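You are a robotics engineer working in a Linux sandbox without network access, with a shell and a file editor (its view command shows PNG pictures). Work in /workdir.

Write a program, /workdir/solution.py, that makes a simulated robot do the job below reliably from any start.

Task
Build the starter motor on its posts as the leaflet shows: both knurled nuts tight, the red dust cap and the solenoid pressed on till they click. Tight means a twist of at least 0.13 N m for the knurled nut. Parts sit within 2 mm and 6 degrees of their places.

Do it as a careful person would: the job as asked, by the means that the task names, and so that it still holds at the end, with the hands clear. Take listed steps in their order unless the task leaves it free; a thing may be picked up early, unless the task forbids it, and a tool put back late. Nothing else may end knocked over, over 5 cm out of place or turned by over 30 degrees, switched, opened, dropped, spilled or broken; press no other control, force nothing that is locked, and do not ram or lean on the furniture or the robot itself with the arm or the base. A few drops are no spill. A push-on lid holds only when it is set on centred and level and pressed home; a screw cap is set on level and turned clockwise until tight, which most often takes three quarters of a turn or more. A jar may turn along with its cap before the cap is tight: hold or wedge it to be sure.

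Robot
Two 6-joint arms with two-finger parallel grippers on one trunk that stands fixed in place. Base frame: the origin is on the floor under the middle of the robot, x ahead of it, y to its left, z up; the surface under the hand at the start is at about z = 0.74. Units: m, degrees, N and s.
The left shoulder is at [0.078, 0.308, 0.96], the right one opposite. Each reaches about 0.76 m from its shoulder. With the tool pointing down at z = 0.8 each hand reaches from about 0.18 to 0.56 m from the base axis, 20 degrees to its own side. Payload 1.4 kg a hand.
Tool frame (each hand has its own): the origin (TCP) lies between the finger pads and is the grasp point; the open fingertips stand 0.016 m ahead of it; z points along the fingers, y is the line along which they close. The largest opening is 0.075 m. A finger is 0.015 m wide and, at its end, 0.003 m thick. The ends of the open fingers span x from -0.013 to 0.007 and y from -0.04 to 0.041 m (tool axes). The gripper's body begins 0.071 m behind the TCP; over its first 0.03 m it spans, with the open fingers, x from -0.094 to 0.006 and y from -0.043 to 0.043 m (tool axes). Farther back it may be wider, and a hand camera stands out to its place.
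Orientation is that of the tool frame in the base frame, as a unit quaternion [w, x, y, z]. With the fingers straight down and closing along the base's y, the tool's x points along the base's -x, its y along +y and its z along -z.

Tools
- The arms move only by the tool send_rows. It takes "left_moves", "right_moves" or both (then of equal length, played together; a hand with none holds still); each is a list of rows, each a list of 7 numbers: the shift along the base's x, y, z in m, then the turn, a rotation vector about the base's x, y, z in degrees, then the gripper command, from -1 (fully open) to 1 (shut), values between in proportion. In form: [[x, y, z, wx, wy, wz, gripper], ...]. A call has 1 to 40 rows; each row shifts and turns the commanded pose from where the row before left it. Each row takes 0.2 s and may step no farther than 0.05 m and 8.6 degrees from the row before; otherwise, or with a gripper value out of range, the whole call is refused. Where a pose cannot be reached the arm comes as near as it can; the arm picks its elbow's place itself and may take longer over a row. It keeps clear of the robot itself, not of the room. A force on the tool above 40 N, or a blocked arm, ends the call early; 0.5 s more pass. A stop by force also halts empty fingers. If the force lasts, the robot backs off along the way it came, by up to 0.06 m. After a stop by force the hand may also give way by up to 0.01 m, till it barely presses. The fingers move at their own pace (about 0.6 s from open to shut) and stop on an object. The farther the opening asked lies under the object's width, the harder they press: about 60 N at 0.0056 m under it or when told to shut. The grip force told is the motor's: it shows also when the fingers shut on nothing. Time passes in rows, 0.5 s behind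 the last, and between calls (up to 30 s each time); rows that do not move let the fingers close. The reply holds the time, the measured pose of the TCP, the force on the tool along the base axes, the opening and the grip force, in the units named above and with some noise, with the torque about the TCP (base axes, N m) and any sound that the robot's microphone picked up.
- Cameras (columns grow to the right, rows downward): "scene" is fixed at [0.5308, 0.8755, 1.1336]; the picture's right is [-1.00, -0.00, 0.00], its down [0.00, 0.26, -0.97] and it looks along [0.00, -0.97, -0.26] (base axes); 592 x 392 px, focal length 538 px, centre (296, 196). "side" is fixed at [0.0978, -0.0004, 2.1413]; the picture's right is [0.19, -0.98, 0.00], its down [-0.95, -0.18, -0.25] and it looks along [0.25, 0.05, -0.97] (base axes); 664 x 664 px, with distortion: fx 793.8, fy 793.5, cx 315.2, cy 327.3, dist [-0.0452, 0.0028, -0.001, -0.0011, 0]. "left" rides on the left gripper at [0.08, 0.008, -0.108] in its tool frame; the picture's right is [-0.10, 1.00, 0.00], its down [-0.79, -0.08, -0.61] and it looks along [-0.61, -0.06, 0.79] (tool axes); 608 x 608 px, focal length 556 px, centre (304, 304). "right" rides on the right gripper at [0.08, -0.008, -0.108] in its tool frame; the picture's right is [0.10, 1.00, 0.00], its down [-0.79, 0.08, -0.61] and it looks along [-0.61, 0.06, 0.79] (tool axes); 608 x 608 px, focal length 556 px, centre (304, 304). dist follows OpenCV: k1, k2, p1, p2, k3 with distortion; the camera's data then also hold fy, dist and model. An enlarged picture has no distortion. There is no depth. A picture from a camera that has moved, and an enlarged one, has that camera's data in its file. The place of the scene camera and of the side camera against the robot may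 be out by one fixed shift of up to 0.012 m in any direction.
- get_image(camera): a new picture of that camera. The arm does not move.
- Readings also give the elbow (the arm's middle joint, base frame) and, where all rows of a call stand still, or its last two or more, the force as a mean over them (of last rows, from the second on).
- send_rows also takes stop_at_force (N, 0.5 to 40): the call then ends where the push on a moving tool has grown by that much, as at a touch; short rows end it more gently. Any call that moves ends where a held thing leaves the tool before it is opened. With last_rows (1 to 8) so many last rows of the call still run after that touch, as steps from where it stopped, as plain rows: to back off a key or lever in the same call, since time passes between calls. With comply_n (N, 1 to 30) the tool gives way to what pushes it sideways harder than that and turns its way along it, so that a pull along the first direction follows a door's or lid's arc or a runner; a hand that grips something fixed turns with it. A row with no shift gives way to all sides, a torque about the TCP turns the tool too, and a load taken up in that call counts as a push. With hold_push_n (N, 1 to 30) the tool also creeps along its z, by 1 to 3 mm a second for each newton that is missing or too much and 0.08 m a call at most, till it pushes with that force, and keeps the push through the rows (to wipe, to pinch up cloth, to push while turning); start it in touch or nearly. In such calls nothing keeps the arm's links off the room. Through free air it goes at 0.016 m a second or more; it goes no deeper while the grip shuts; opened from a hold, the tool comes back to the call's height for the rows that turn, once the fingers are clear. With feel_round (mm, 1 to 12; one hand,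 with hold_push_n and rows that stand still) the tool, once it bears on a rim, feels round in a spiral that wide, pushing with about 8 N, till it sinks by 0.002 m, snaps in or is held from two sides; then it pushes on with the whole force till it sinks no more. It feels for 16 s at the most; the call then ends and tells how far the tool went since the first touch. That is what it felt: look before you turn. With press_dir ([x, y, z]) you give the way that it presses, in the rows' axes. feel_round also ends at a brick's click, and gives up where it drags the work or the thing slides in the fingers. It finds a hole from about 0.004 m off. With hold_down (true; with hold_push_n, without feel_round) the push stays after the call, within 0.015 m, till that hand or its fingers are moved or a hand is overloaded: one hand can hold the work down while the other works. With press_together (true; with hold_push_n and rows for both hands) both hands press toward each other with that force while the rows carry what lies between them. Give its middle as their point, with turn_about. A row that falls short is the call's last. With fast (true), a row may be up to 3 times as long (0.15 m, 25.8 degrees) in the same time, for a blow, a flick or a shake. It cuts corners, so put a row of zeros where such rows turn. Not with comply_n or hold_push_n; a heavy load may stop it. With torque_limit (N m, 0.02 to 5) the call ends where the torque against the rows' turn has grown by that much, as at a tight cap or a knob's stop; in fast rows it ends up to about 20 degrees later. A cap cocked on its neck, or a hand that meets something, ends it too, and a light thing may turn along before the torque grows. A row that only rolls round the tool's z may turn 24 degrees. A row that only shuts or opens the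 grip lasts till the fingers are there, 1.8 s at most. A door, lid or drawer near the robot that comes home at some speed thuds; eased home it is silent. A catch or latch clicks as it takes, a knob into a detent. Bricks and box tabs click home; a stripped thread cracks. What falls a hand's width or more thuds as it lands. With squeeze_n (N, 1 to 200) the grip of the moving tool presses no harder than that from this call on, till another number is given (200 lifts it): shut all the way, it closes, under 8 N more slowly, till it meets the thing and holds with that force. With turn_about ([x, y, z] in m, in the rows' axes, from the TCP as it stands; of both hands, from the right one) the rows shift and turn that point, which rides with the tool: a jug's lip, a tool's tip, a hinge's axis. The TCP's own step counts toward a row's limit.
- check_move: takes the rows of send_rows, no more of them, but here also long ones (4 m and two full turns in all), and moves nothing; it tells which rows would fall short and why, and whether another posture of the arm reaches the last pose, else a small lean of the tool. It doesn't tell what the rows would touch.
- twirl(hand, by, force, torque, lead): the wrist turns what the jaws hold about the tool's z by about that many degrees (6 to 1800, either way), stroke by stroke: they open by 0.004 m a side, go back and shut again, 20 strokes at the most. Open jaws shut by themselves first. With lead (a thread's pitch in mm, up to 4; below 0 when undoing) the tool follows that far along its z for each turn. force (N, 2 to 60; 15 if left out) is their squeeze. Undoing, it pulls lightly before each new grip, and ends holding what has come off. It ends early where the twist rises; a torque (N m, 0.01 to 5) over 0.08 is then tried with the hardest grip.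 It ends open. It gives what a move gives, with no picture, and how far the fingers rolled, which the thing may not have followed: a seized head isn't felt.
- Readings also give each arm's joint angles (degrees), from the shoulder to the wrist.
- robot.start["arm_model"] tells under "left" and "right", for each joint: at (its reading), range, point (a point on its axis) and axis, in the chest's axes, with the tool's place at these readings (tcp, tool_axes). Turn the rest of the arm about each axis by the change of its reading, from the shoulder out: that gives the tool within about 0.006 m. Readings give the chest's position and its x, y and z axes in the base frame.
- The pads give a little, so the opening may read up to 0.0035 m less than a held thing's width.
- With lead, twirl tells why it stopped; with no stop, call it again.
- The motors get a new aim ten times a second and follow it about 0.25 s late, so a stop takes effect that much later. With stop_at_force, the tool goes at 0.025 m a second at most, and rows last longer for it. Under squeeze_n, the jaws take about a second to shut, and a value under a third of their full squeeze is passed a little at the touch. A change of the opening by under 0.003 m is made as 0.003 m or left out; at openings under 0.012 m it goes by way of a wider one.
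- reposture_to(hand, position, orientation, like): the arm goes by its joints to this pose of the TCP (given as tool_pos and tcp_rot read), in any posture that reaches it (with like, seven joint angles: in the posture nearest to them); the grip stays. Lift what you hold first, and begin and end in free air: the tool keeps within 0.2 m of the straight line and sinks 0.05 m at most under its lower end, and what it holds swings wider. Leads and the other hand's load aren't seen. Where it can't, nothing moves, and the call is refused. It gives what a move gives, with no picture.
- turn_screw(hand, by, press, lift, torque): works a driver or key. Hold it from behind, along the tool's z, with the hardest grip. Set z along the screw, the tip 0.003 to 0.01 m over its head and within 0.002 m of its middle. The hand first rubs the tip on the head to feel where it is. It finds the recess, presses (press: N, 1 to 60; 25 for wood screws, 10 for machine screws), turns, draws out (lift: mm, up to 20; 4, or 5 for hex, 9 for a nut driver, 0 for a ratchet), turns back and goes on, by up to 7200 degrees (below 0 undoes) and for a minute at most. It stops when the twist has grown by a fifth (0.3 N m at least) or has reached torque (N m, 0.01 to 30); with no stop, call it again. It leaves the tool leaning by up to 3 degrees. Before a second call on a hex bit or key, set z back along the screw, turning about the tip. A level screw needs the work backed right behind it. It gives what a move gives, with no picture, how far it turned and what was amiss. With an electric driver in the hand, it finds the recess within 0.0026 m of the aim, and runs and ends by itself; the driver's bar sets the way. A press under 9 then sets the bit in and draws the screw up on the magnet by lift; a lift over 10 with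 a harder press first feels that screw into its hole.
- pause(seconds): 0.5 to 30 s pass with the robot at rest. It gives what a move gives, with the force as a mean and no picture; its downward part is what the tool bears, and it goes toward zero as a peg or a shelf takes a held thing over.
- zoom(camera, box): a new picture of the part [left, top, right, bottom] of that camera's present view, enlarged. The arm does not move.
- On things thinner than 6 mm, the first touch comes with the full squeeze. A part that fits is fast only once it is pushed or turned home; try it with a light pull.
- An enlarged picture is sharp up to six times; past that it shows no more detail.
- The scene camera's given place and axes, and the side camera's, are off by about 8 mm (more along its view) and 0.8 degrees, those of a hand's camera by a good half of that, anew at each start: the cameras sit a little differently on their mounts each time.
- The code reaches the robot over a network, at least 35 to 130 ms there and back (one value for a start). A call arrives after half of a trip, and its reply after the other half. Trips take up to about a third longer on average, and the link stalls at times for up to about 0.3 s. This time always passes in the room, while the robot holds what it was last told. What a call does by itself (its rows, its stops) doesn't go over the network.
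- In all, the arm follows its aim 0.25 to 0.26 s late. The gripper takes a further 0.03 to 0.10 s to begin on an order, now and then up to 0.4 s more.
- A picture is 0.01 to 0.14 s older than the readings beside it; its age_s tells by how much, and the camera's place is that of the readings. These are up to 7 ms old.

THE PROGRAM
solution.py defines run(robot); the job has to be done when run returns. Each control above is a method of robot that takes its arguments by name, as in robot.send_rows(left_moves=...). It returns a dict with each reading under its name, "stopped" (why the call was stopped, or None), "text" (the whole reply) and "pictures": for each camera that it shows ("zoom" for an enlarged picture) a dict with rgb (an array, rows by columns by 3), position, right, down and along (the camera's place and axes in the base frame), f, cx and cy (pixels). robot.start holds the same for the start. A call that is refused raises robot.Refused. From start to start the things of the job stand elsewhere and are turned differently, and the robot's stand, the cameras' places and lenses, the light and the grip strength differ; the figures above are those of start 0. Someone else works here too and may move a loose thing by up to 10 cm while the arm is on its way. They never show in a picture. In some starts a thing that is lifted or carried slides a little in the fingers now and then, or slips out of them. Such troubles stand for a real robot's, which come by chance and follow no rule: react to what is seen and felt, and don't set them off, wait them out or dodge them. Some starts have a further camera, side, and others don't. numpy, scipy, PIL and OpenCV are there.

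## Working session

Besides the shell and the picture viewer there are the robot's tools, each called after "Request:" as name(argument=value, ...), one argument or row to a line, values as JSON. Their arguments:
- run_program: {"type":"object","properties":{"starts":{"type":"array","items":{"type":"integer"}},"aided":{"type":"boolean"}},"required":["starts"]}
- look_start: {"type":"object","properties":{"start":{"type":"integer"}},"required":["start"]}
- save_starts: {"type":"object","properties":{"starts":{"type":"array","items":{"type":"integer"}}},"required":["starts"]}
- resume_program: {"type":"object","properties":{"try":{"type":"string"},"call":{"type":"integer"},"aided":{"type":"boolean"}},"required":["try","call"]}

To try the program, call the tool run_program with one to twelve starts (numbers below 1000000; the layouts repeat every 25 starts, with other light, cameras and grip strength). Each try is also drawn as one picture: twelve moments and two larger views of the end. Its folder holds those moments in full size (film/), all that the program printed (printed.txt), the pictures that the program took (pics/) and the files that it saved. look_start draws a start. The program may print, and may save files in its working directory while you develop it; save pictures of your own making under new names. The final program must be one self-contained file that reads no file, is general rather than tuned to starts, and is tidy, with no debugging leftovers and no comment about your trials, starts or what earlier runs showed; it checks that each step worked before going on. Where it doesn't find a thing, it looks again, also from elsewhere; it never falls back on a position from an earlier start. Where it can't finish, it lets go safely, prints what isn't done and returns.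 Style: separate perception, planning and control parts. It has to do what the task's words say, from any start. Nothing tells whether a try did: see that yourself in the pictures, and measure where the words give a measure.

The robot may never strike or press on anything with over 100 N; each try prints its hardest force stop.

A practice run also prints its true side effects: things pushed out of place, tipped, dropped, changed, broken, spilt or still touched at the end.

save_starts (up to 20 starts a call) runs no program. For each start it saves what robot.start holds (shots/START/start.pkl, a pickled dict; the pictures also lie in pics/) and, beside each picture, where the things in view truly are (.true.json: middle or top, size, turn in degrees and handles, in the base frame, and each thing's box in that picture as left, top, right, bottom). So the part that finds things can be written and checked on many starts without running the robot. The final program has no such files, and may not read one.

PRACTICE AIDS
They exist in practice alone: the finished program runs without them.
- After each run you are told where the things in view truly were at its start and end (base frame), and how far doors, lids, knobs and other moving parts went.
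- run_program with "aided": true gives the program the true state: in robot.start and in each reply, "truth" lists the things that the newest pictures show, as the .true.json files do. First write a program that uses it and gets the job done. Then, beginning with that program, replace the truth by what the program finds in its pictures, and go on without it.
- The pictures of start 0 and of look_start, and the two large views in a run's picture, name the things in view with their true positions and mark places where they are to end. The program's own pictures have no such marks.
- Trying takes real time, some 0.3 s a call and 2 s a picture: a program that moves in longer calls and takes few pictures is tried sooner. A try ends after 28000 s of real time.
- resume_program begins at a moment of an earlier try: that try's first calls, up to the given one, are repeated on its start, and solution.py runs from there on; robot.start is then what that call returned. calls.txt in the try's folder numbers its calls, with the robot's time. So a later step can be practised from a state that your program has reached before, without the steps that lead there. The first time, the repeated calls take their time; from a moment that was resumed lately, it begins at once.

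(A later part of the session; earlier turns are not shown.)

```bash
cd /workdir && cat src/g_world.py src/m_mover.py src/mm_scout.py
```

```text
from b_kinematics import *
from d_parts import *

ROOMY = 14 * MM
LOOSELY_SEATED = (PINION, FORK, CARRIER, PLANET, ARMATURE, PLUNGER, SPRING)
MOUNT = Shape([box(20, 130, -420, 420, 780, 838, "black")]
              + [Tube(65, 838, 1010, "black", at=(60, k * 300)) for k in (-1, 1)])


class Thing:
    """A part, where it was last seen."""

    def __init__(self, kind, T, score=1.0):
        self.kind, self.T, self.score = kind, T, score

    @property
    def body(self):
        return self.kind.shape, self.T

    @property
    def middle(self):
        return apply(self.T, self.kind.shape.middle)


class World:
    """What is known of the work place, in the base frame."""

    def __init__(self, bench):
        self.bench = bench
        self.loose, self.built, self.leaflet, self.unseen, self.failed_tools = [], [], None, [], []
        self._shape = [], HOUSING

    @property
    def fixtures(self):
        return [(HOLDERS, self.bench)] + [(LEAFLET, self.leaflet)] * (self.leaflet is not None) + self.unseen

    @property
    def board(self):
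        return apply(self.bench, BOARD_MIDDLE)[:2]

    @property
    def board_top(self):
        return self.bench[2, 3] + BOARD_MIDDLE[2]

    def on_board(self, points, beyond=0.0):
        return (np.abs((points[..., :2] - self.board) @ self.bench[:2, :2]) < BOARD_HALF + beyond).all(-1)

    def ground(self, points, beyond=0.0):
        return self.board_top - BOARD_THICKNESS * ~self.on_board(points, beyond)

    def on_motor(self, thing):
        x, y, z = apply(inv(self.bench), thing.middle) / MM
        return abs(x) < 65 and -85 < y < 35 and z > 25

    def slide_board(self, bench):
        """Moves the board, with all that stands on it, so that the bench comes to a new pose."""
        change = bench @ inv(self.bench)
        for thing in self.loose:
            if self.on_board(thing.middle):
                thing.T = change @ thing.T
        self.bench = bench

    def motor(self, without=None):
        return [(HOUSING, self.bench)] + [(thing.kind.shape, self.bench @ thing.T) for thing in self.built if thing is not without]

    def built_part(self, kind):
        return next(thing for thing in self.built if thing.kind is kind)

    def drift(self, step, height):
        """How far the base of a step has taken the step's axis sideways, at a height (mm)."""
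        if step.base is None:
            return np.zeros(3)
        ideal = seat_pose(next(s for s in STEPS if s.kind is step.base))
        point = np.r_[step.seat[:2], height] * MM
        return self.bench[:3, :3] @ (apply(self.built_part(step.base).T @ inv(ideal), point) - point) * [1, 1, 0]

    def seat(self, step):
        return shifted(self.bench @ seat_pose(step), self.drift(step, step.seat[2]) * step.gates[-1].on_base)

    def motor_shape(self, without=None):
        """The housing and what is built on it, less the parts that sit loosely, as one shape in the bench frame."""
        firm = [thing for thing in self.built if thing.kind not in LOOSELY_SEATED and thing is not without]
        key = [thing.T.tobytes() for thing in firm]
        if self._shape[0] != key:
            solids = [solid.placed(upright(thing.T, thing.kind.shape.middle)) for thing in firm for solid in thing.kind.shape.solids]
            self._shape = key, Shape(HOUSING.solids + solids, slot=SLOT)
        return self._shape[1]

    def bodies(self, without=None):
        return self.motor(without) + [thing.body for thing in self.loose if thing is not without] + self.fixtures


def box_distance(*sides):
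    outside = np.sqrt(sum(np.maximum(side, 0) ** 2 for side in sides))
    return outside + np.minimum(functools.reduce(np.maximum, sides), 0)


def gripper_distance(points, shut, opened):
    """Distance of points (tool frame) from the gripper, with all that its fingers sweep between two openings."""
    x, y, z = points[..., 0] / MM, np.abs(points[..., 1]) / MM, points[..., 2] / MM
    front, back, thick = (np.interp(z, FINGER_SECTIONS[::-1, 0], FINGER_SECTIONS[::-1, k]) for k in (1, 2, 3))
    finger = box_distance(np.maximum(x - front, 0.75 * (back - x)),
                          np.maximum(shut / MM / 2 - y, y - opened / MM / 2 - thick), np.abs(z + 27.5) - 43.5)
    body = box_distance(np.abs(x + 44) - 51, y - 46, np.abs(z + 82.5) - 17.5)
    motor = box_distance(np.hypot(x + 44, y) - 31, np.abs(z + 150) - 55)
    camera = np.minimum(box_distance(np.hypot(x - 87, z + 122) - 17, y - 22),
                        box_distance(np.abs(x - 30) - 50, y - 12, np.abs(z + 125) - 7))
    sway = 0.028 * np.clip(5 - z, 0, 150)
    return (np.minimum(np.minimum(finger, body), np.minimum(motor, camera)) - sway) * MM


def finger_rims():
    """Points along the edges of the end of a finger, its pad at y = 0."""
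    z = np.array([16, 13.5, 11, 8, 5.5, 1, -4, -9, -14.5, -25, -36, -51.5, -71])
    front, back, thick = (np.interp(z, FINGER_SECTIONS[::-1, 0], FINGER_SECTIONS[::-1, k]) for k in (1, 2, 3))
    return np.vstack([np.c_[x, y, z] for x in (front, back) for y in (0 * z, thick)] + [[0, 0, 16], [0, 2.7, 16]]) * MM


FINGER_RIMS = finger_rims()
BODY_CORNERS = np.array([(x, k * y, z) for k in (-1, 0, 1) for x, y, z in (
    (7, 46, -65), (-95, 46, -65), (-95, 46, -100), (89, 22, -105), (104, 22, -120), (85, 22, -139), (-44, 31, -200),
    (-75, 0, -200), (-13, 0, -200))]) * MM


def gripper_points(widths):
    """Corners and edges of the gripper at several openings, (n, m, 3)."""
    finger = FINGER_RIMS + np.multiply.outer(widths / 2, EY)[:, None]
    return np.concatenate([finger, finger * [1, -1, 1], np.broadcast_to(BODY_CORNERS, (len(widths), *BODY_CORNERS.shape))], 1)


def transformed(poses, points):
    return points @ poses[:, :3, :3].transpose(0, 2, 1) + poses[:, None, :3, 3]


def localized(poses, points):
    return (points - poses[:, None, :3, 3]) @ poses[:, :3, :3]


def ground_clearance(world, tools, opened):
    opened, room = np.broadcast_to(opened, len(tools)), np.zeros(len(tools))
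    for rows in np.array_split(np.arange(len(tools)), len(tools) // 500 + 1):
        points = transformed(tools[rows], gripper_points(opened[rows]))
        room[rows] = (points[..., 2] - world.ground(points, 4 * MM)).min(1)
    return room


class Obstacles:
    """Bodies, each a (shape, pose), that a hand has to keep clear of."""

    def __init__(self, bodies):
        self.bodies = bodies
        self.middles = np.array([apply(T, shape.middle) for shape, T in bodies])
        self.sizes = np.array([shape.radius for shape, _ in bodies])
        self.points = np.vstack([apply(T, shape.patches()[0]) for shape, T in bodies])
        self.radii = np.concatenate([shape.patches()[1] for shape, _ in bodies])
        self.owners = np.repeat(np.arange(len(bodies)), [len(shape.patches()[1]) for shape, _ in bodies])

    def clearance(self, tools, shut, opened, load=None, enough=ROOMY):
        """For each tool pose the least distance from the bodies, up to enough. load: shape and pose of what is held."""
        shut, opened = (np.broadcast_to(w, len(tools)) for w in (shut, opened))
        if len(tools) > 150:
            return np.concatenate([self.clearance(tools[k:k + 150], shut[k:k + 150], opened[k:k + 150], load, enough)
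                                   for k in range(0, len(tools), 150)])

        def distance(points, rows=slice(None)):
            local = localized(tools[rows], points)
            d = gripper_distance(local, shut[rows, None], opened[rows, None])
            return d if load is None else np.minimum(d, load[0].hull_distance(apply(inv(load[1]), local)))

        near = np.flatnonzero((distance(self.middles) < self.sizes + enough).any(0)[self.owners])
        rough = distance(self.points[near, 0])
        least = rough.min(1, initial=enough)
        rows, columns = np.nonzero((rough - self.radii[near] < least[:, None]) & (least[:, None] > -MM))
        fine = distance(self.points[near[columns]], rows).min(1)
        np.minimum.at(least, rows, fine)
        close = (fine < 4 * MM) & (least[rows] > -MM)
        rows, owners = rows[close], self.owners[near[columns[close]]]
        for owner in set(owners.tolist()):
            (shape, T), some = self.bodies[owner], np.unique(rows[owners == owner])
            rims = transformed(inv(T) @ tools[some], gripper_points(opened[some]))
            least[some] = np.minimum(least[some], shape.distance(rims.reshape(-1, 3)).reshape(len(some), -1).min(1))
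        return least


# The robot keeps these balls (x, y, z, radius in the tool frame) away from its trunk and its other arm.
HAND_BALLS = np.array([(x, k * y, z, r) for k in (-1, 1) for x, y, z, r in (
    (-62, 43, -73, 55), (-7, 37, -62, 51), (3, 27, 16, 36), (95, 10, -130, 27), (-45, 0, -150, 48))]) * MM


def trunk_gap(hand, tools):
    x, y, z = transformed(inv(ARM_STANDS[hand]) @ tools, HAND_BALLS[:, :3]).T
    return (box_distance(x - 0.139, np.abs(y) - 0.42, z - 0.87).T - HAND_BALLS[:, 3]).min(1)


def arm_balls(hand, q):
    """Centres and radii of balls that cover an arm."""
    tool, joints, _ = arm_chain(hand, q)
    links = np.vstack([np.linspace(joints[1], joints[2], 4), np.linspace(joints[2], joints[3], 5)[1:], joints[4]])
    return np.vstack([links, apply(tool, HAND_BALLS[:, :3])]), np.r_[np.full(len(links), 0.062), HAND_BALLS[:, 3]]


def ball_gap(a, b):
    return (np.linalg.norm(a[0][:, None] - b[0], axis=2) - a[1][:, None] - b[1]).min()
from l_survey import *

PARKED = {hand: pose(leaning_tool(10 * SIDE[hand], 10), (0.3, 0.42 * SIDE[hand], 1.04)) for hand in HANDS}


class Mover:
    """Takes the arms through free air."""

    def __init__(self, rig, calibration, world):
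        self.rig, self.calibration, self.world = rig, calibration, world

    def traveller(self, hand, opening=None, sweep=()):
        """sweep lists poses that the other hand is going to take."""
        arm, rival = self.rig.arms[hand], other(hand)
        balls = [arm_balls(rival, q) for q in [self.rig.joints(rival), *(solve_joints(rival, sweep)[0] if len(sweep) else ())]]
        return Traveller(self.world, hand, arm.width if opening is None else opening, arm.load and arm.load.body,
                         tuple(map(np.concatenate, zip(*balls))))

    def set_opening(self, hand, opening):
        """Opens or shuts an empty hand, after lifting it to where there is room for that."""
        rig = self.rig
        if abs(rig.arms[hand].width - opening) > 2 * MM:
            traveller, here = self.traveller(hand), rig.joints(hand)
            widths = sorted((rig.arms[hand].width, opening))
            for joints in [here] + [traveller.lifted(here, up) for up in (0.03, 0.06, 0.1, 0.15)]:
                if traveller.obstacles.clearance(arm_chain(hand, joints)[0][None], *widths)[0] > 7 * MM:
                    break
            if joints is not here:
                self.go(hand, joints)
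            rig.set_opening(hand, opening)

    def rise(self, hand):
        """Lifts a hand well above the table, and parks it."""
        traveller, here = self.traveller(hand), self.rig.joints(hand)
        up = self.world.board_top + 0.16 - self.rig.tool(hand)[2, 3]
        if up > 0.02:
            above = traveller.lifted(here, up)
            if traveller.room(arm_chain(hand, above)[0][None])[0] > 12 * MM:
                self.go(hand, above)
        self.park(hand)

    def park(self, hand):
        if gap(self.rig.tool(hand), PARKED[hand])[0] > 0.03:
            self.go(hand, solve_joints(hand, PARKED[hand])[0][0], make_room=False)

    def go(self, hand, joints, opening=None, make_room=True):
        """Takes an arm to some joint angles, parking the other if that is in the way."""
        if opening is not None:
            self.set_opening(hand, opening)
        traveller = self.traveller(hand)
        crowded = make_room and traveller.arm_gap(joints) < ARM_MARGIN + 30 * MM
        path = None if crowded else traveller.path(self.rig.joints(hand), joints)
        if path is None and make_room:
            self.park(other(hand))
            path = self.traveller(hand).path(self.rig.joints(hand), joints)
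        if path is None:
            raise Stuck("there is no clear way")
        self.rig.travel({hand: path[0]}, path[1] * (0.6 if self.rig.arms[hand].load else 1))

    def go_to(self, hand, tool, opening=None):
        joints, margin = solve_joints(hand, tool)
        if margin[0] < -3:
            raise Stuck("a pose is out of reach")
        self.go(hand, np.clip(joints[0], JOINT_LOW + 3, JOINT_HIGH - 3), opening)

    def make_room(self, hand, sweep):
        """Parks the other arm if it is near any of some poses that a hand is going to take."""
        traveller = self.traveller(hand)
        if min(map(traveller.arm_gap, solve_joints(hand, sweep)[0])) < ARM_MARGIN + 10 * MM:
            self.park(other(hand))

    def look_from(self, hand, points, distances, preference, occluders=(), sweep=()):
        """Takes a hand's camera to where it sees some points. Tells whether there is such a place."""
        choices = looking_tools(self.calibration.mount(hand), distances)
        joints = best_viewpoint(self.traveller(hand, FULL_OPENING, sweep), choices, points, occluders, preference,
                                self.rig.joints(hand))
        if joints is None:
            return False
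        self.go(hand, joints, FULL_OPENING, make_room=False)
        return True

    def watch(self, hand, points, tool, sweep):
        """Brings the other hand's camera to where it sees some points from the side while a hand works at them."""
        own = unit(points.mean(0) - apply(tool, self.calibration.mount(hand)[:3, 3]))

        def preference(lines):
            length = np.linalg.norm(lines, axis=1)
            return 1.5 * (lines @ own / length) ** 2 + 1.5 * np.abs(lines[:, 2] / length + 0.55) + 4 * length

        occluders = gripper_bodies(tool, self.rig.arms[hand].width) + [(CAMERA_BODY, tool)] + self.world.motor()
        try:
            if self.look_from(other(hand), points, (0.22, 0.26, 0.31, 0.37, 0.43, 0.5), preference, occluders, sweep):
                return [hand, other(hand)]
        except Stuck:
            self.back_out(other(hand))
        self.make_room(hand, sweep)
        return [hand]

    def back_out(self, hand):
        """Takes a hand back into free air after something has gone wrong."""
        rig, arm = self.rig, self.rig.arms[hand]
        arm.push, points, arm.exit = 0.0, arm.exit, []
        if not points and self.traveller(hand).room(rig.tool(hand)[None])[0] < 6 * MM:
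            points = [rig.tool(hand)[:3, 3] + EZ * 0.04]
        for point in points:
            try:
                rig.go_straight(hand, pose(rig.tool(hand)[:3, :3], point), 0.008, rest=1)
            except Lost:
                raise
            except Stuck:
                continue
from m_mover import *

CEILING = Shape([box(-300, 450, -500, 500, 100, 130, "black")])


class Scout:
    """Looks over the table from above: to calibrate the arms, and to find parts."""

    def __init__(self, job):
        self.rig, self.sight, self.mover, self.world = job.rig, job.sight, job.mover, job.world
        self.calibration, self.views, self.hand, self.table = job.calibration, [], HANDS[1], None

    def look_at(self, point, radius=0.0, steep=0.85):
        """Adds a view of a point, enlarged to a radius if one is given, from a side from which none has seen it yet."""
        earlier = [unit(point - view.eye) for view in self.views if view.shows(view.project(point), 60)]

        def preference(lines):
            length = np.linalg.norm(lines, axis=1)
            lines = lines / length[:, None]
            repeats = sum(np.exp(-np.square(lines - line).sum(1) / 0.2) for line in earlier)
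            return 3 * np.abs(lines[:, 2] + steep) + 8 * np.abs(length - 0.38) + repeats * (1.5 if radius else 0.4)

        for hand in sorted(HANDS, key=lambda hand: -SIDE[hand] * point[1] - 0.05 * (hand == self.hand)):
            if self.go_and_look(hand, point, (0.34, 0.38, 0.42, 0.47), preference, radius):
                return

    def go_and_look(self, hand, point, distances, preference, radius=0.0):
        """Takes a picture of a point, keeping the hands above whatever may stand on the table unseen."""
        self.world.unseen = [(CEILING, self.world.bench)]
        try:
            self.mover.park(other(hand))
            if not self.mover.look_from(hand, point[None], distances, preference, self.world.motor()):
                return False
        finally:
            self.world.unseen = []
        self.hand = hand
        self.views.append(self.sight.picture(hand, point if radius else None, radius))
        return True

    def tour(self, area, count):
        """Adds views of an area, each of the stretch that has been seen the least. Yields them as they are taken."""
        xs, ys = np.meshgrid(*(np.arange(a, b, 0.02) for a, b in area.T), indexing="ij")
        cells = np.dstack([xs, ys, 0 * xs + self.world.board_top])
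        tried = np.zeros(xs.shape)
        for _ in range(count):
            seen = sum(coverage(view, cells, self.world.motor()) for view in self.views) + tried
            wants = cv2.GaussianBlur(0.35 ** seen, (0, 0), 4, borderType=cv2.BORDER_CONSTANT)
            point = cells.reshape(-1, 3)[(wants * (1 + 0.5 * (ys * SIDE[self.hand] > 0))).argmax()]
            tried += 0.5 * (np.linalg.norm(cells - point, axis=2) < 0.1)
            self.look_at(point)
            yield self.views[-1]

    def calibrate(self, scene):
        """Learns where the hands truly are against the bench, from views of the housing and the board."""
        sight, calibration = self.sight, self.calibration
        calibration.guess_bench(housing_from_afar(scene).T)
        self.world.bench = calibration.bench()
        for hand in HANDS:
            sight.learn_fingers(hand, sight.lenses[hand])
        for hand in HANDS:
            views, found = [], 0
            for azimuth, elevation in ((-10, 55), (-60, 70), (-35, 40), (10, 70), (-70, 50), (-30, 60)):
                wanted = 0.3 * (heading(azimuth * SIDE[hand]) * math.cos(math.radians(elevation)) - EZ * math.sin(math.radians(elevation)))
                if found < 3 and self.go_and_look(hand, apply(self.world.bench, [0, -0.015, 0.07]), (0.3, 0.34),
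                                                  lambda lines: np.linalg.norm(lines - wanted, axis=1) * 15):
                    views.append(self.views[-1])
                    sight.learn_fingers(hand, views[-1])
                    found += sight.learn_housing(views[-1])
                    self.world.bench = calibration.bench()
            if found < 2:
                raise Stuck("the housing can't be made out")
            sight.balances[hand] = balance_of(views)
            for view in views:
                view.balance = sight.balances[hand]
                sight.learn_board(view)

    def survey(self, kinds):
        """Looks over the whole table, calibrating on as it goes, and finds the leaflet and some kinds of parts."""
        world, sight = self.world, self.sight
        for view in self.tour(np.array([(0.15, -0.45), (world.board[0] + 0.3, 0.48)]), 12):
            sight.learn_housing(view)
            sight.learn_board(view)
            world.bench = self.calibration.bench()
        for view in self.views:
            sight.place(view)
        world.leaflet, self.table = find_leaflet(self.views, world), find_table(self.views, world)
        self.find(kinds, self.table)

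    def find(self, kinds, area):
        """Finds some kinds of parts in an area, with more views where they are missing or in doubt. Tells whether it did."""
        world, known = self.world, list(self.world.loose)
        for sure in (0.62, 0.48, 0):
            kinds = find_things(world, kinds, self.views, area)
            doubtful = [thing for thing in world.loose if thing not in known and sure and not is_certain(thing, sure, self.views, world)]
            note("found", missing=[kind.name for kind in kinds], doubtful=[(thing.kind.name, round(thing.score, 2)) for thing in doubtful])
            if kinds and sure:
                list(self.tour(area, 3))
            for thing in doubtful:
                for _ in range(2):
                    self.look_at(thing.middle, thing.kind.shape.radius + 30 * MM, 0.7)
                world.loose.remove(thing)
                kinds.append(thing.kind)
            known = list(world.loose)
        self.views = []
        return not kinds

    def search(self, kind, near):
        """Looks for a lost part: first near a point if one is given, then all over the table."""
        for hand in HANDS:
            self.mover.rise(hand)
        areas = [] if near is None else [(np.clip(near[:2] + [[-0.14], [0.14]], *self.table), 3)]
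        for area, count in areas + [(self.table, 10)]:
            list(self.tour(area, count))
            if self.find([kind], area):
                return
        raise Stuck(f"the {kind.name} can't be found")
```

```bash
cd /workdir && cat src/i_routes.py
```

```text
from h_grasps import *

REGRIP_COST = 2.5
PATH_MARGIN, ARM_MARGIN = 22 * MM, 22 * MM
STROKE_STEP, NUT_OPENING, NUT_GRIP_LOW, NUT_HEADROOM = 5, 30 * MM, 164 * MM, 35 * MM


def resting_pose(kind, spot, tilt, azimuth, up=-EX):
    """A part on a spot of the ground, its axis tilted toward a heading, with one of its own sides turned up."""
    R = turn(EZ, azimuth) @ turn(EY, tilt) @ turn(EZ, 180 - yaw_of(up))
    T = pose(R, spot - R @ kind.shape.middle)
    return shifted(T, EZ * (spot[2] - apply(T, kind.shape.skin)[:, 2].min()))


def come_to_rest(world, kind, T):
    """The pose that a part takes when it is let go on the board."""
    middle, axis = apply(T, kind.shape.middle), T[:3, 2]
    tilt = min((0, kind.lying_tilt, 180), key=lambda tilt: abs(tilt - angle_between(axis, EZ)))
    T = turned_about(T, aligning(axis, turn(EZ, yaw_of(axis)) @ turn(EY, tilt)[:, 2]), middle)
    return shifted(T, EZ * (world.board_top - apply(T, kind.shape.skin)[:, 2].min()))


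def staging_spots(world, thing, shunned):
    """Spots on the board, clear of all and of some more bodies: one near each shoulder and one between them."""
    cells = np.stack(np.meshgrid(np.arange(-0.15, 0.15, 0.015), np.arange(-0.27, 0.28, 0.015)), -1).reshape(-1, 2)
    spots = np.c_[world.board + cells @ world.bench[:2, :2].T, np.full(len(cells), world.board_top)]
    size = thing.kind.shape.radius
    spots = spots[world.on_board(spots, -size - 8 * MM)]
    room = np.full(len(spots), 0.09)
    for shape, T in world.bodies(without=thing) + list(shunned):
        centres = apply(T, shape.patches()[0][:, 0])
        room = np.minimum(room, np.linalg.norm(spots[:, None, :2] - centres[:, :2], axis=2).min(1) - size - 6 * MM)
    spots, room = spots[room > 10 * MM], room[room > 10 * MM]
    reaches = [np.linalg.norm(spots[:, :2] - SHOULDER[:2] * [1, SIDE[hand]], axis=1) for hand in HANDS]
    wants = [np.abs(reaches[0] - 0.3), np.abs(reaches[1] - 0.3), np.maximum(*reaches)]
    return [spots[k] for k in {int(np.argmin(want - 1.5 * room)) for want in wants if len(spots)}]


def staging_poses(here, lying, shunned=()):
    """Poses to set a part down in, each with the pose in which it comes to rest. A squat part may be let go aslant."""
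    kind, poses = here.setting.thing.kind, []
    for spot in staging_spots(here.setting.world, here.setting.thing, shunned):
        if kind.stands:
            poses += [[resting_pose(kind, spot, 0, a)] * 2 for a in range(0, kind.period or 1, 30)]
        if kind.lying_tilt and lying:
            poses += [[resting_pose(kind, spot, kind.lying_tilt, a, here.up)] * 2 for a in range(0, 360, 45)]
        if kind in (PLANET, NUT, CAP) and lying:
            poses += [[resting_pose(kind, spot, tilt, a) for tilt in (30, 0)] for a in range(0, 360, 45)]
    return poses


# A carry in one grip, from a source to a target. It leads on from the site where the part then rests.
Leg = namedtuple("Leg", "source target end")


def best_route(legs, starts, goals):
    """The first transfer of the cheapest chain of legs from one of some sites to one of some others, and its cost."""
    costs, settled = {leg: transfer_costs(leg.source, leg.target).min() for leg in legs}, {}
    while True:
        routes, live = {start: (0.0, []) for start in starts}, [leg for leg in legs if np.isfinite(costs[leg])]
        for leg in live * 4:
            so_far, route = routes.get(leg.source, (np.inf, None))
            if so_far + REGRIP_COST + costs[leg] < routes.get(leg.end, (np.inf,))[0]:
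                routes[leg.end] = so_far + REGRIP_COST + costs[leg], route + [leg]
        cost, route = min((routes[goal] for goal in goals if goal in routes), key=lambda found: found[0], default=(np.inf, None))
        if route is None or all(leg in settled for leg in route):
            return route and settled[route[0]], cost
        leg = next(leg for leg in route if leg not in settled)
        settled[leg] = best_transfer(leg.source, leg.target)
        costs[leg] = settled[leg].cost if settled[leg] else np.inf
        for other in live:
            if other not in settled and {other.source, other.target} & {leg.source, leg.target}:
                costs[other] = transfer_costs(other.source, other.target).min()


def legs_from(source, targets):
    """Legs from a source to some pairs of a site and the site that it leads on from, with the source's own grips."""
    return [Leg(source, site if site.grips is source.grips else Site(site.setting, site.T, site.step, source.grips), end)
            for site, end in targets if site is not source]


def next_transfer(here, step, direct=True):
    """The next move of a part toward its seat, straight there or to a spot where it can be gripped better, and the
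    cost of the whole route."""
    setting, held = here.setting, isinstance(here, InHand)
    world, thing = setting.world, setting.thing
    there = Site(setting, world.seat(step), step)
    legs = legs_from(here, [(there, there)] * direct)
    transfer, cost = best_route(legs, [here], [there])
    if cost < (5 if held else 3) * REGRIP_COST:
        return transfer, cost
    stages = []
    for T, rest in staging_poses(here, held or here.T[2, 2] < 0.6 or not thing.kind.stands):
        site = Site(setting, T)
        stages.append((site, next((end for _, end in stages if np.allclose(end.T, rest)), site)))
    legs += legs_from(here, stages)
    for end in dict.fromkeys(end for _, end in stages):
        legs += legs_from(end, [(there, there)] + stages * bool(end.T[2, 2] < 0.9))
    transfer, cost = best_route(legs, [here], [there])
    grips = not held and (transfer is None or transfer.take.cost > 2.5) and spare_grips(here)
    if grips:
        anyhow = Site(setting, thing.T, grips=grips)
        transfer, cost = best_route(legs + legs_from(anyhow, [(there, there)] + stages), [here, anyhow], [there])
    return transfer, cost


def way_down(here, shunned=()):
    """The cheapest way to set a part down anywhere on the board, upright if that can be."""
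    for lying in (False, True):
        sites = [Site(here.setting, T, grips=here.grips) for T, rest in staging_poses(here, lying, shunned) if T is rest]
        transfer = best_route([Leg(here, site, site) for site in sites], [here], sites)[0]
        if transfer:
            return transfer
    return None


def clearing_move(world, thing, step):
    """The move that takes a neighbour out of the way of a part that can't be got at as things lie."""
    def distance(rival):
        return np.linalg.norm((rival.middle - thing.middle)[:2]) + 0.1 * (not rival.kind.stands)

    rest = copy.copy(world)
    for rival in sorted((rival for rival in world.loose if rival is not thing and distance(rival) < 0.3), key=distance):
        rest.loose = [some for some in rest.loose if some is not rival]
        transfer = next_transfer(Site(Setting(rest, thing), thing.T), step)[0]
        if transfer:
            tool = transfer.source.tools(transfer.take.index)
            move = way_down(Site(Setting(world, rival), rival.T), gripper_bodies(tool, FULL_OPENING) + [(CAMERA_BODY, tool)])
            if move:
                return move
            rest.loose.append(rival)
    return None


def joint_steps(hand, a, b, reach, degrees):
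    """Joint angles from a (left out) to b, in steps that move the tool by no more than reach and degrees."""
    count = 1
    while True:
        joints = np.linspace(a, b, count + 1)
        tools = [arm_chain(hand, q)[0] for q in joints]
        worst = max(max(d / reach, angle / degrees) for d, angle in map(gap, tools, tools[1:]))
        if worst <= 1:
            return joints[1:], tools[1:]
        count = max(count + 1, int(count * worst))


class Traveller:
    """An arm as the path planner sees it: its opening, what it holds, and the balls that cover the other arm."""

    def __init__(self, world, hand, width, load, other):
        self.world, self.hand, self.width, self.load, self.other = world, hand, width, load, other
        self.obstacles = Obstacles(world.bodies() + [(MOUNT, np.eye(4))])

    def room(self, tools):
        room = np.minimum(self.obstacles.clearance(tools, self.width, self.width, self.load, PATH_MARGIN),
                          ground_clearance(self.world, tools, self.width))
        room = np.minimum(room, trunk_gap(self.hand, tools) + 10 * MM)
        if self.load:
            points = transformed(tools @ self.load[1], self.load[0].skin[::15])
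            room = np.minimum(room, (points[..., 2] - self.world.ground(points, 10 * MM)).min(1))
        return room

    def arm_gap(self, q):
        balls = arm_balls(self.hand, q)
        if self.load:
            middle = apply(arm_chain(self.hand, q)[0] @ self.load[1], self.load[0].middle)
            balls = np.vstack([balls[0], middle]), np.r_[balls[1], self.load[0].radius]
        return ball_gap(balls, self.other)

    def margin_of(self, corners):
        """The share of the wanted distance that a path keeps; less is wanted toward ends that are tight themselves."""
        steps = [joint_steps(self.hand, a, b, 0.018, 6) for a, b in zip(corners, corners[1:])]
        joints = np.vstack([corners[:1]] + [joints for joints, _ in steps])
        tools = np.array([arm_chain(self.hand, corners[0])[0]] + [tool for _, tools in steps for tool in tools])
        way = np.r_[0, np.cumsum(np.linalg.norm(np.diff(tools[:, :3, 3], axis=0), axis=1))]

        def kept(values, margin):
            eased = np.minimum(values[0] + 0.15 * way, values[-1] + 0.15 * (way[-1] - way)) - 3 * MM
            return np.where(values < eased, values / margin, 1).min()

        share = kept(self.room(tools), PATH_MARGIN)
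        return min(share, kept(np.array([self.arm_gap(q) for q in joints]), ARM_MARGIN)) if share > 0.3 else share

    def lifted(self, q, by):
        """The joints with the hand higher up: straight up where the arm reaches, else swung up from the shoulder."""
        above, margin = solve_joints(self.hand, raised(arm_chain(self.hand, q)[0], EZ * by))
        return above[0] if margin[0] > 4 else np.maximum(q - np.eye(6)[1] * by / (7 * MM), JOINT_LOW + 4)

    def path(self, start, goal):
        """Corners of a clear path in the joints, without the start, and the pace for it; None if none is found."""
        heights = (0, 0.04, 0.08, 0.13, 0.19, 0.26)
        options = []
        for up, down, swing in itertools.product(heights, heights, (0, 15, 35)):
            corners = [start] + [self.lifted(start, up)] * (up > 0) + [self.lifted(goal, down)] * (down > 0) + [goal]
            if swing:
                k = 1 + (up > 0)
                middle = (corners[k - 1] + corners[k]) / 2 + np.array([0, -1, 0.4, 0, 0, 0]) * swing
                corners.insert(k, np.clip(middle, JOINT_LOW + 4, JOINT_HIGH - 4))
            options.append(np.array(corners))
        options.sort(key=lambda corners: np.abs(np.diff(corners, axis=0) * [1, 1.3, 1, 0.7, 0.7, 0.7]).max(1).sum())
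        best, most = None, 0.35
        for corners in options:
            share = self.margin_of(corners)
            if share > 0.99:
                return corners[1:], 1.0
            if share > most + 0.05:
                best, most = (corners[1:], 0.5), share
        return best


def stroke_options(obstacles, axis, hand, tilt):
    """Tool poses all round a nut's axis, counterclockwise and twice over, and their costs for a hand."""
    R = leaning_tool(0, tilt)
    tool = pose(R, -R @ [-1.5, 0, 12] * MM)
    tool = raised(tool, EZ * (NUT_GRIP_LOW - apply(tool, gripper_points(np.array([18 * MM]))[0])[:, 2].min()))
    tools = raised(spins(np.arange(0, 720, STROKE_STEP)) @ tool, axis)
    costs = reach_cost(hand, tools)
    usable = costs < 2.5
    usable[usable] = obstacles.clearance(tools[usable], 18 * MM, NUT_OPENING, enough=3 * MM) > 1.5 * MM
    usable[1:] &= np.abs(np.diff(solve_joints(hand, tools)[0], axis=0)).max(1) < 4 * STROKE_STEP
    return tools, np.where(usable, costs, np.inf)


def best_stroke(world, axis, nut):
    """The hand and the clockwise tool poses of the best stroke round a nut's axis, and the pose to come in at."""
    options, obstacles = [], Obstacles(world.bodies(without=nut))
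    for hand, tilt in itertools.product(HANDS, (0, 10, 20, 30, 40)):
        tools, costs = stroke_options(obstacles, axis, hand, tilt)
        headroom = np.minimum(solve_joints(hand, raised(tools, EZ * NUT_HEADROOM))[1], 15)
        for first in np.flatnonzero(np.isfinite(costs[:len(costs) // 2])):
            count = np.r_[np.isfinite(costs[first:first + 220 // STROKE_STEP + 1]), False].argmin()
            rows = np.arange(first, first + count)[::-1]
            if count * STROKE_STEP > 40 and headroom[rows].max() > 5:
                options.append((count * STROKE_STEP - 1.2 * tilt - 30 * costs[rows].mean(), hand, tools[rows], headroom[rows].argmax()))
    return max(options, key=lambda option: option[0])[1:] if options else None


def looking_tools(mount, distances):
    """Tool poses that put the origin in the free part of the hand camera's picture, and the lines of sight."""
    sight = mount[:3, :3] @ unit([0, -0.22, 1])
    tools, lines = [], []
    for elevation, azimuth in itertools.product((20, 30, 40, 50, 60, 70, 80), range(-180, 180, 15)):
        line = heading(azimuth) * math.cos(math.radians(elevation)) - EZ * math.sin(math.radians(elevation))
        R = frame_from(line, -heading(azimuth)) @ frame_from(sight, EX).T
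        for roll, distance in itertools.product(range(-100, 101, 20), distances):
            rolled = turn(line, roll) @ R
            tools.append(pose(rolled, -line * distance - rolled @ mount[:3, 3]))
            lines.append(line * distance)
    return np.array(tools), np.array(lines)


def best_viewpoint(traveller, choices, points, occluders, preference, start):
    """Joints from which a hand's camera sees some points well. preference gives a cost to each line of sight."""
    tools, lines = choices
    target = points.mean(0)
    tools = raised(tools, target)
    joints = solve_joints(traveller.hand, tools)[0]
    costs = reach_cost(traveller.hand, tools) + preference(lines) + np.abs(joints - start).max(1) / 250
    best, best_cost = None, np.inf
    order = np.argsort(costs)[:np.isfinite(costs).sum()]
    for batch in np.array_split(order, len(order) // 40 + 1):
        if not len(batch) or costs[batch[0]] > best_cost:
            break
        for k in batch[traveller.room(tools[batch]) >= PATH_MARGIN]:
            if costs[k] < best_cost and traveller.arm_gap(joints[k]) > ARM_MARGIN + 10 * MM:
                cost = costs[k] + 3 * hidden(target - lines[k], points, occluders).mean()
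                if cost < best_cost:
                    best, best_cost = joints[k], cost
    return best
```

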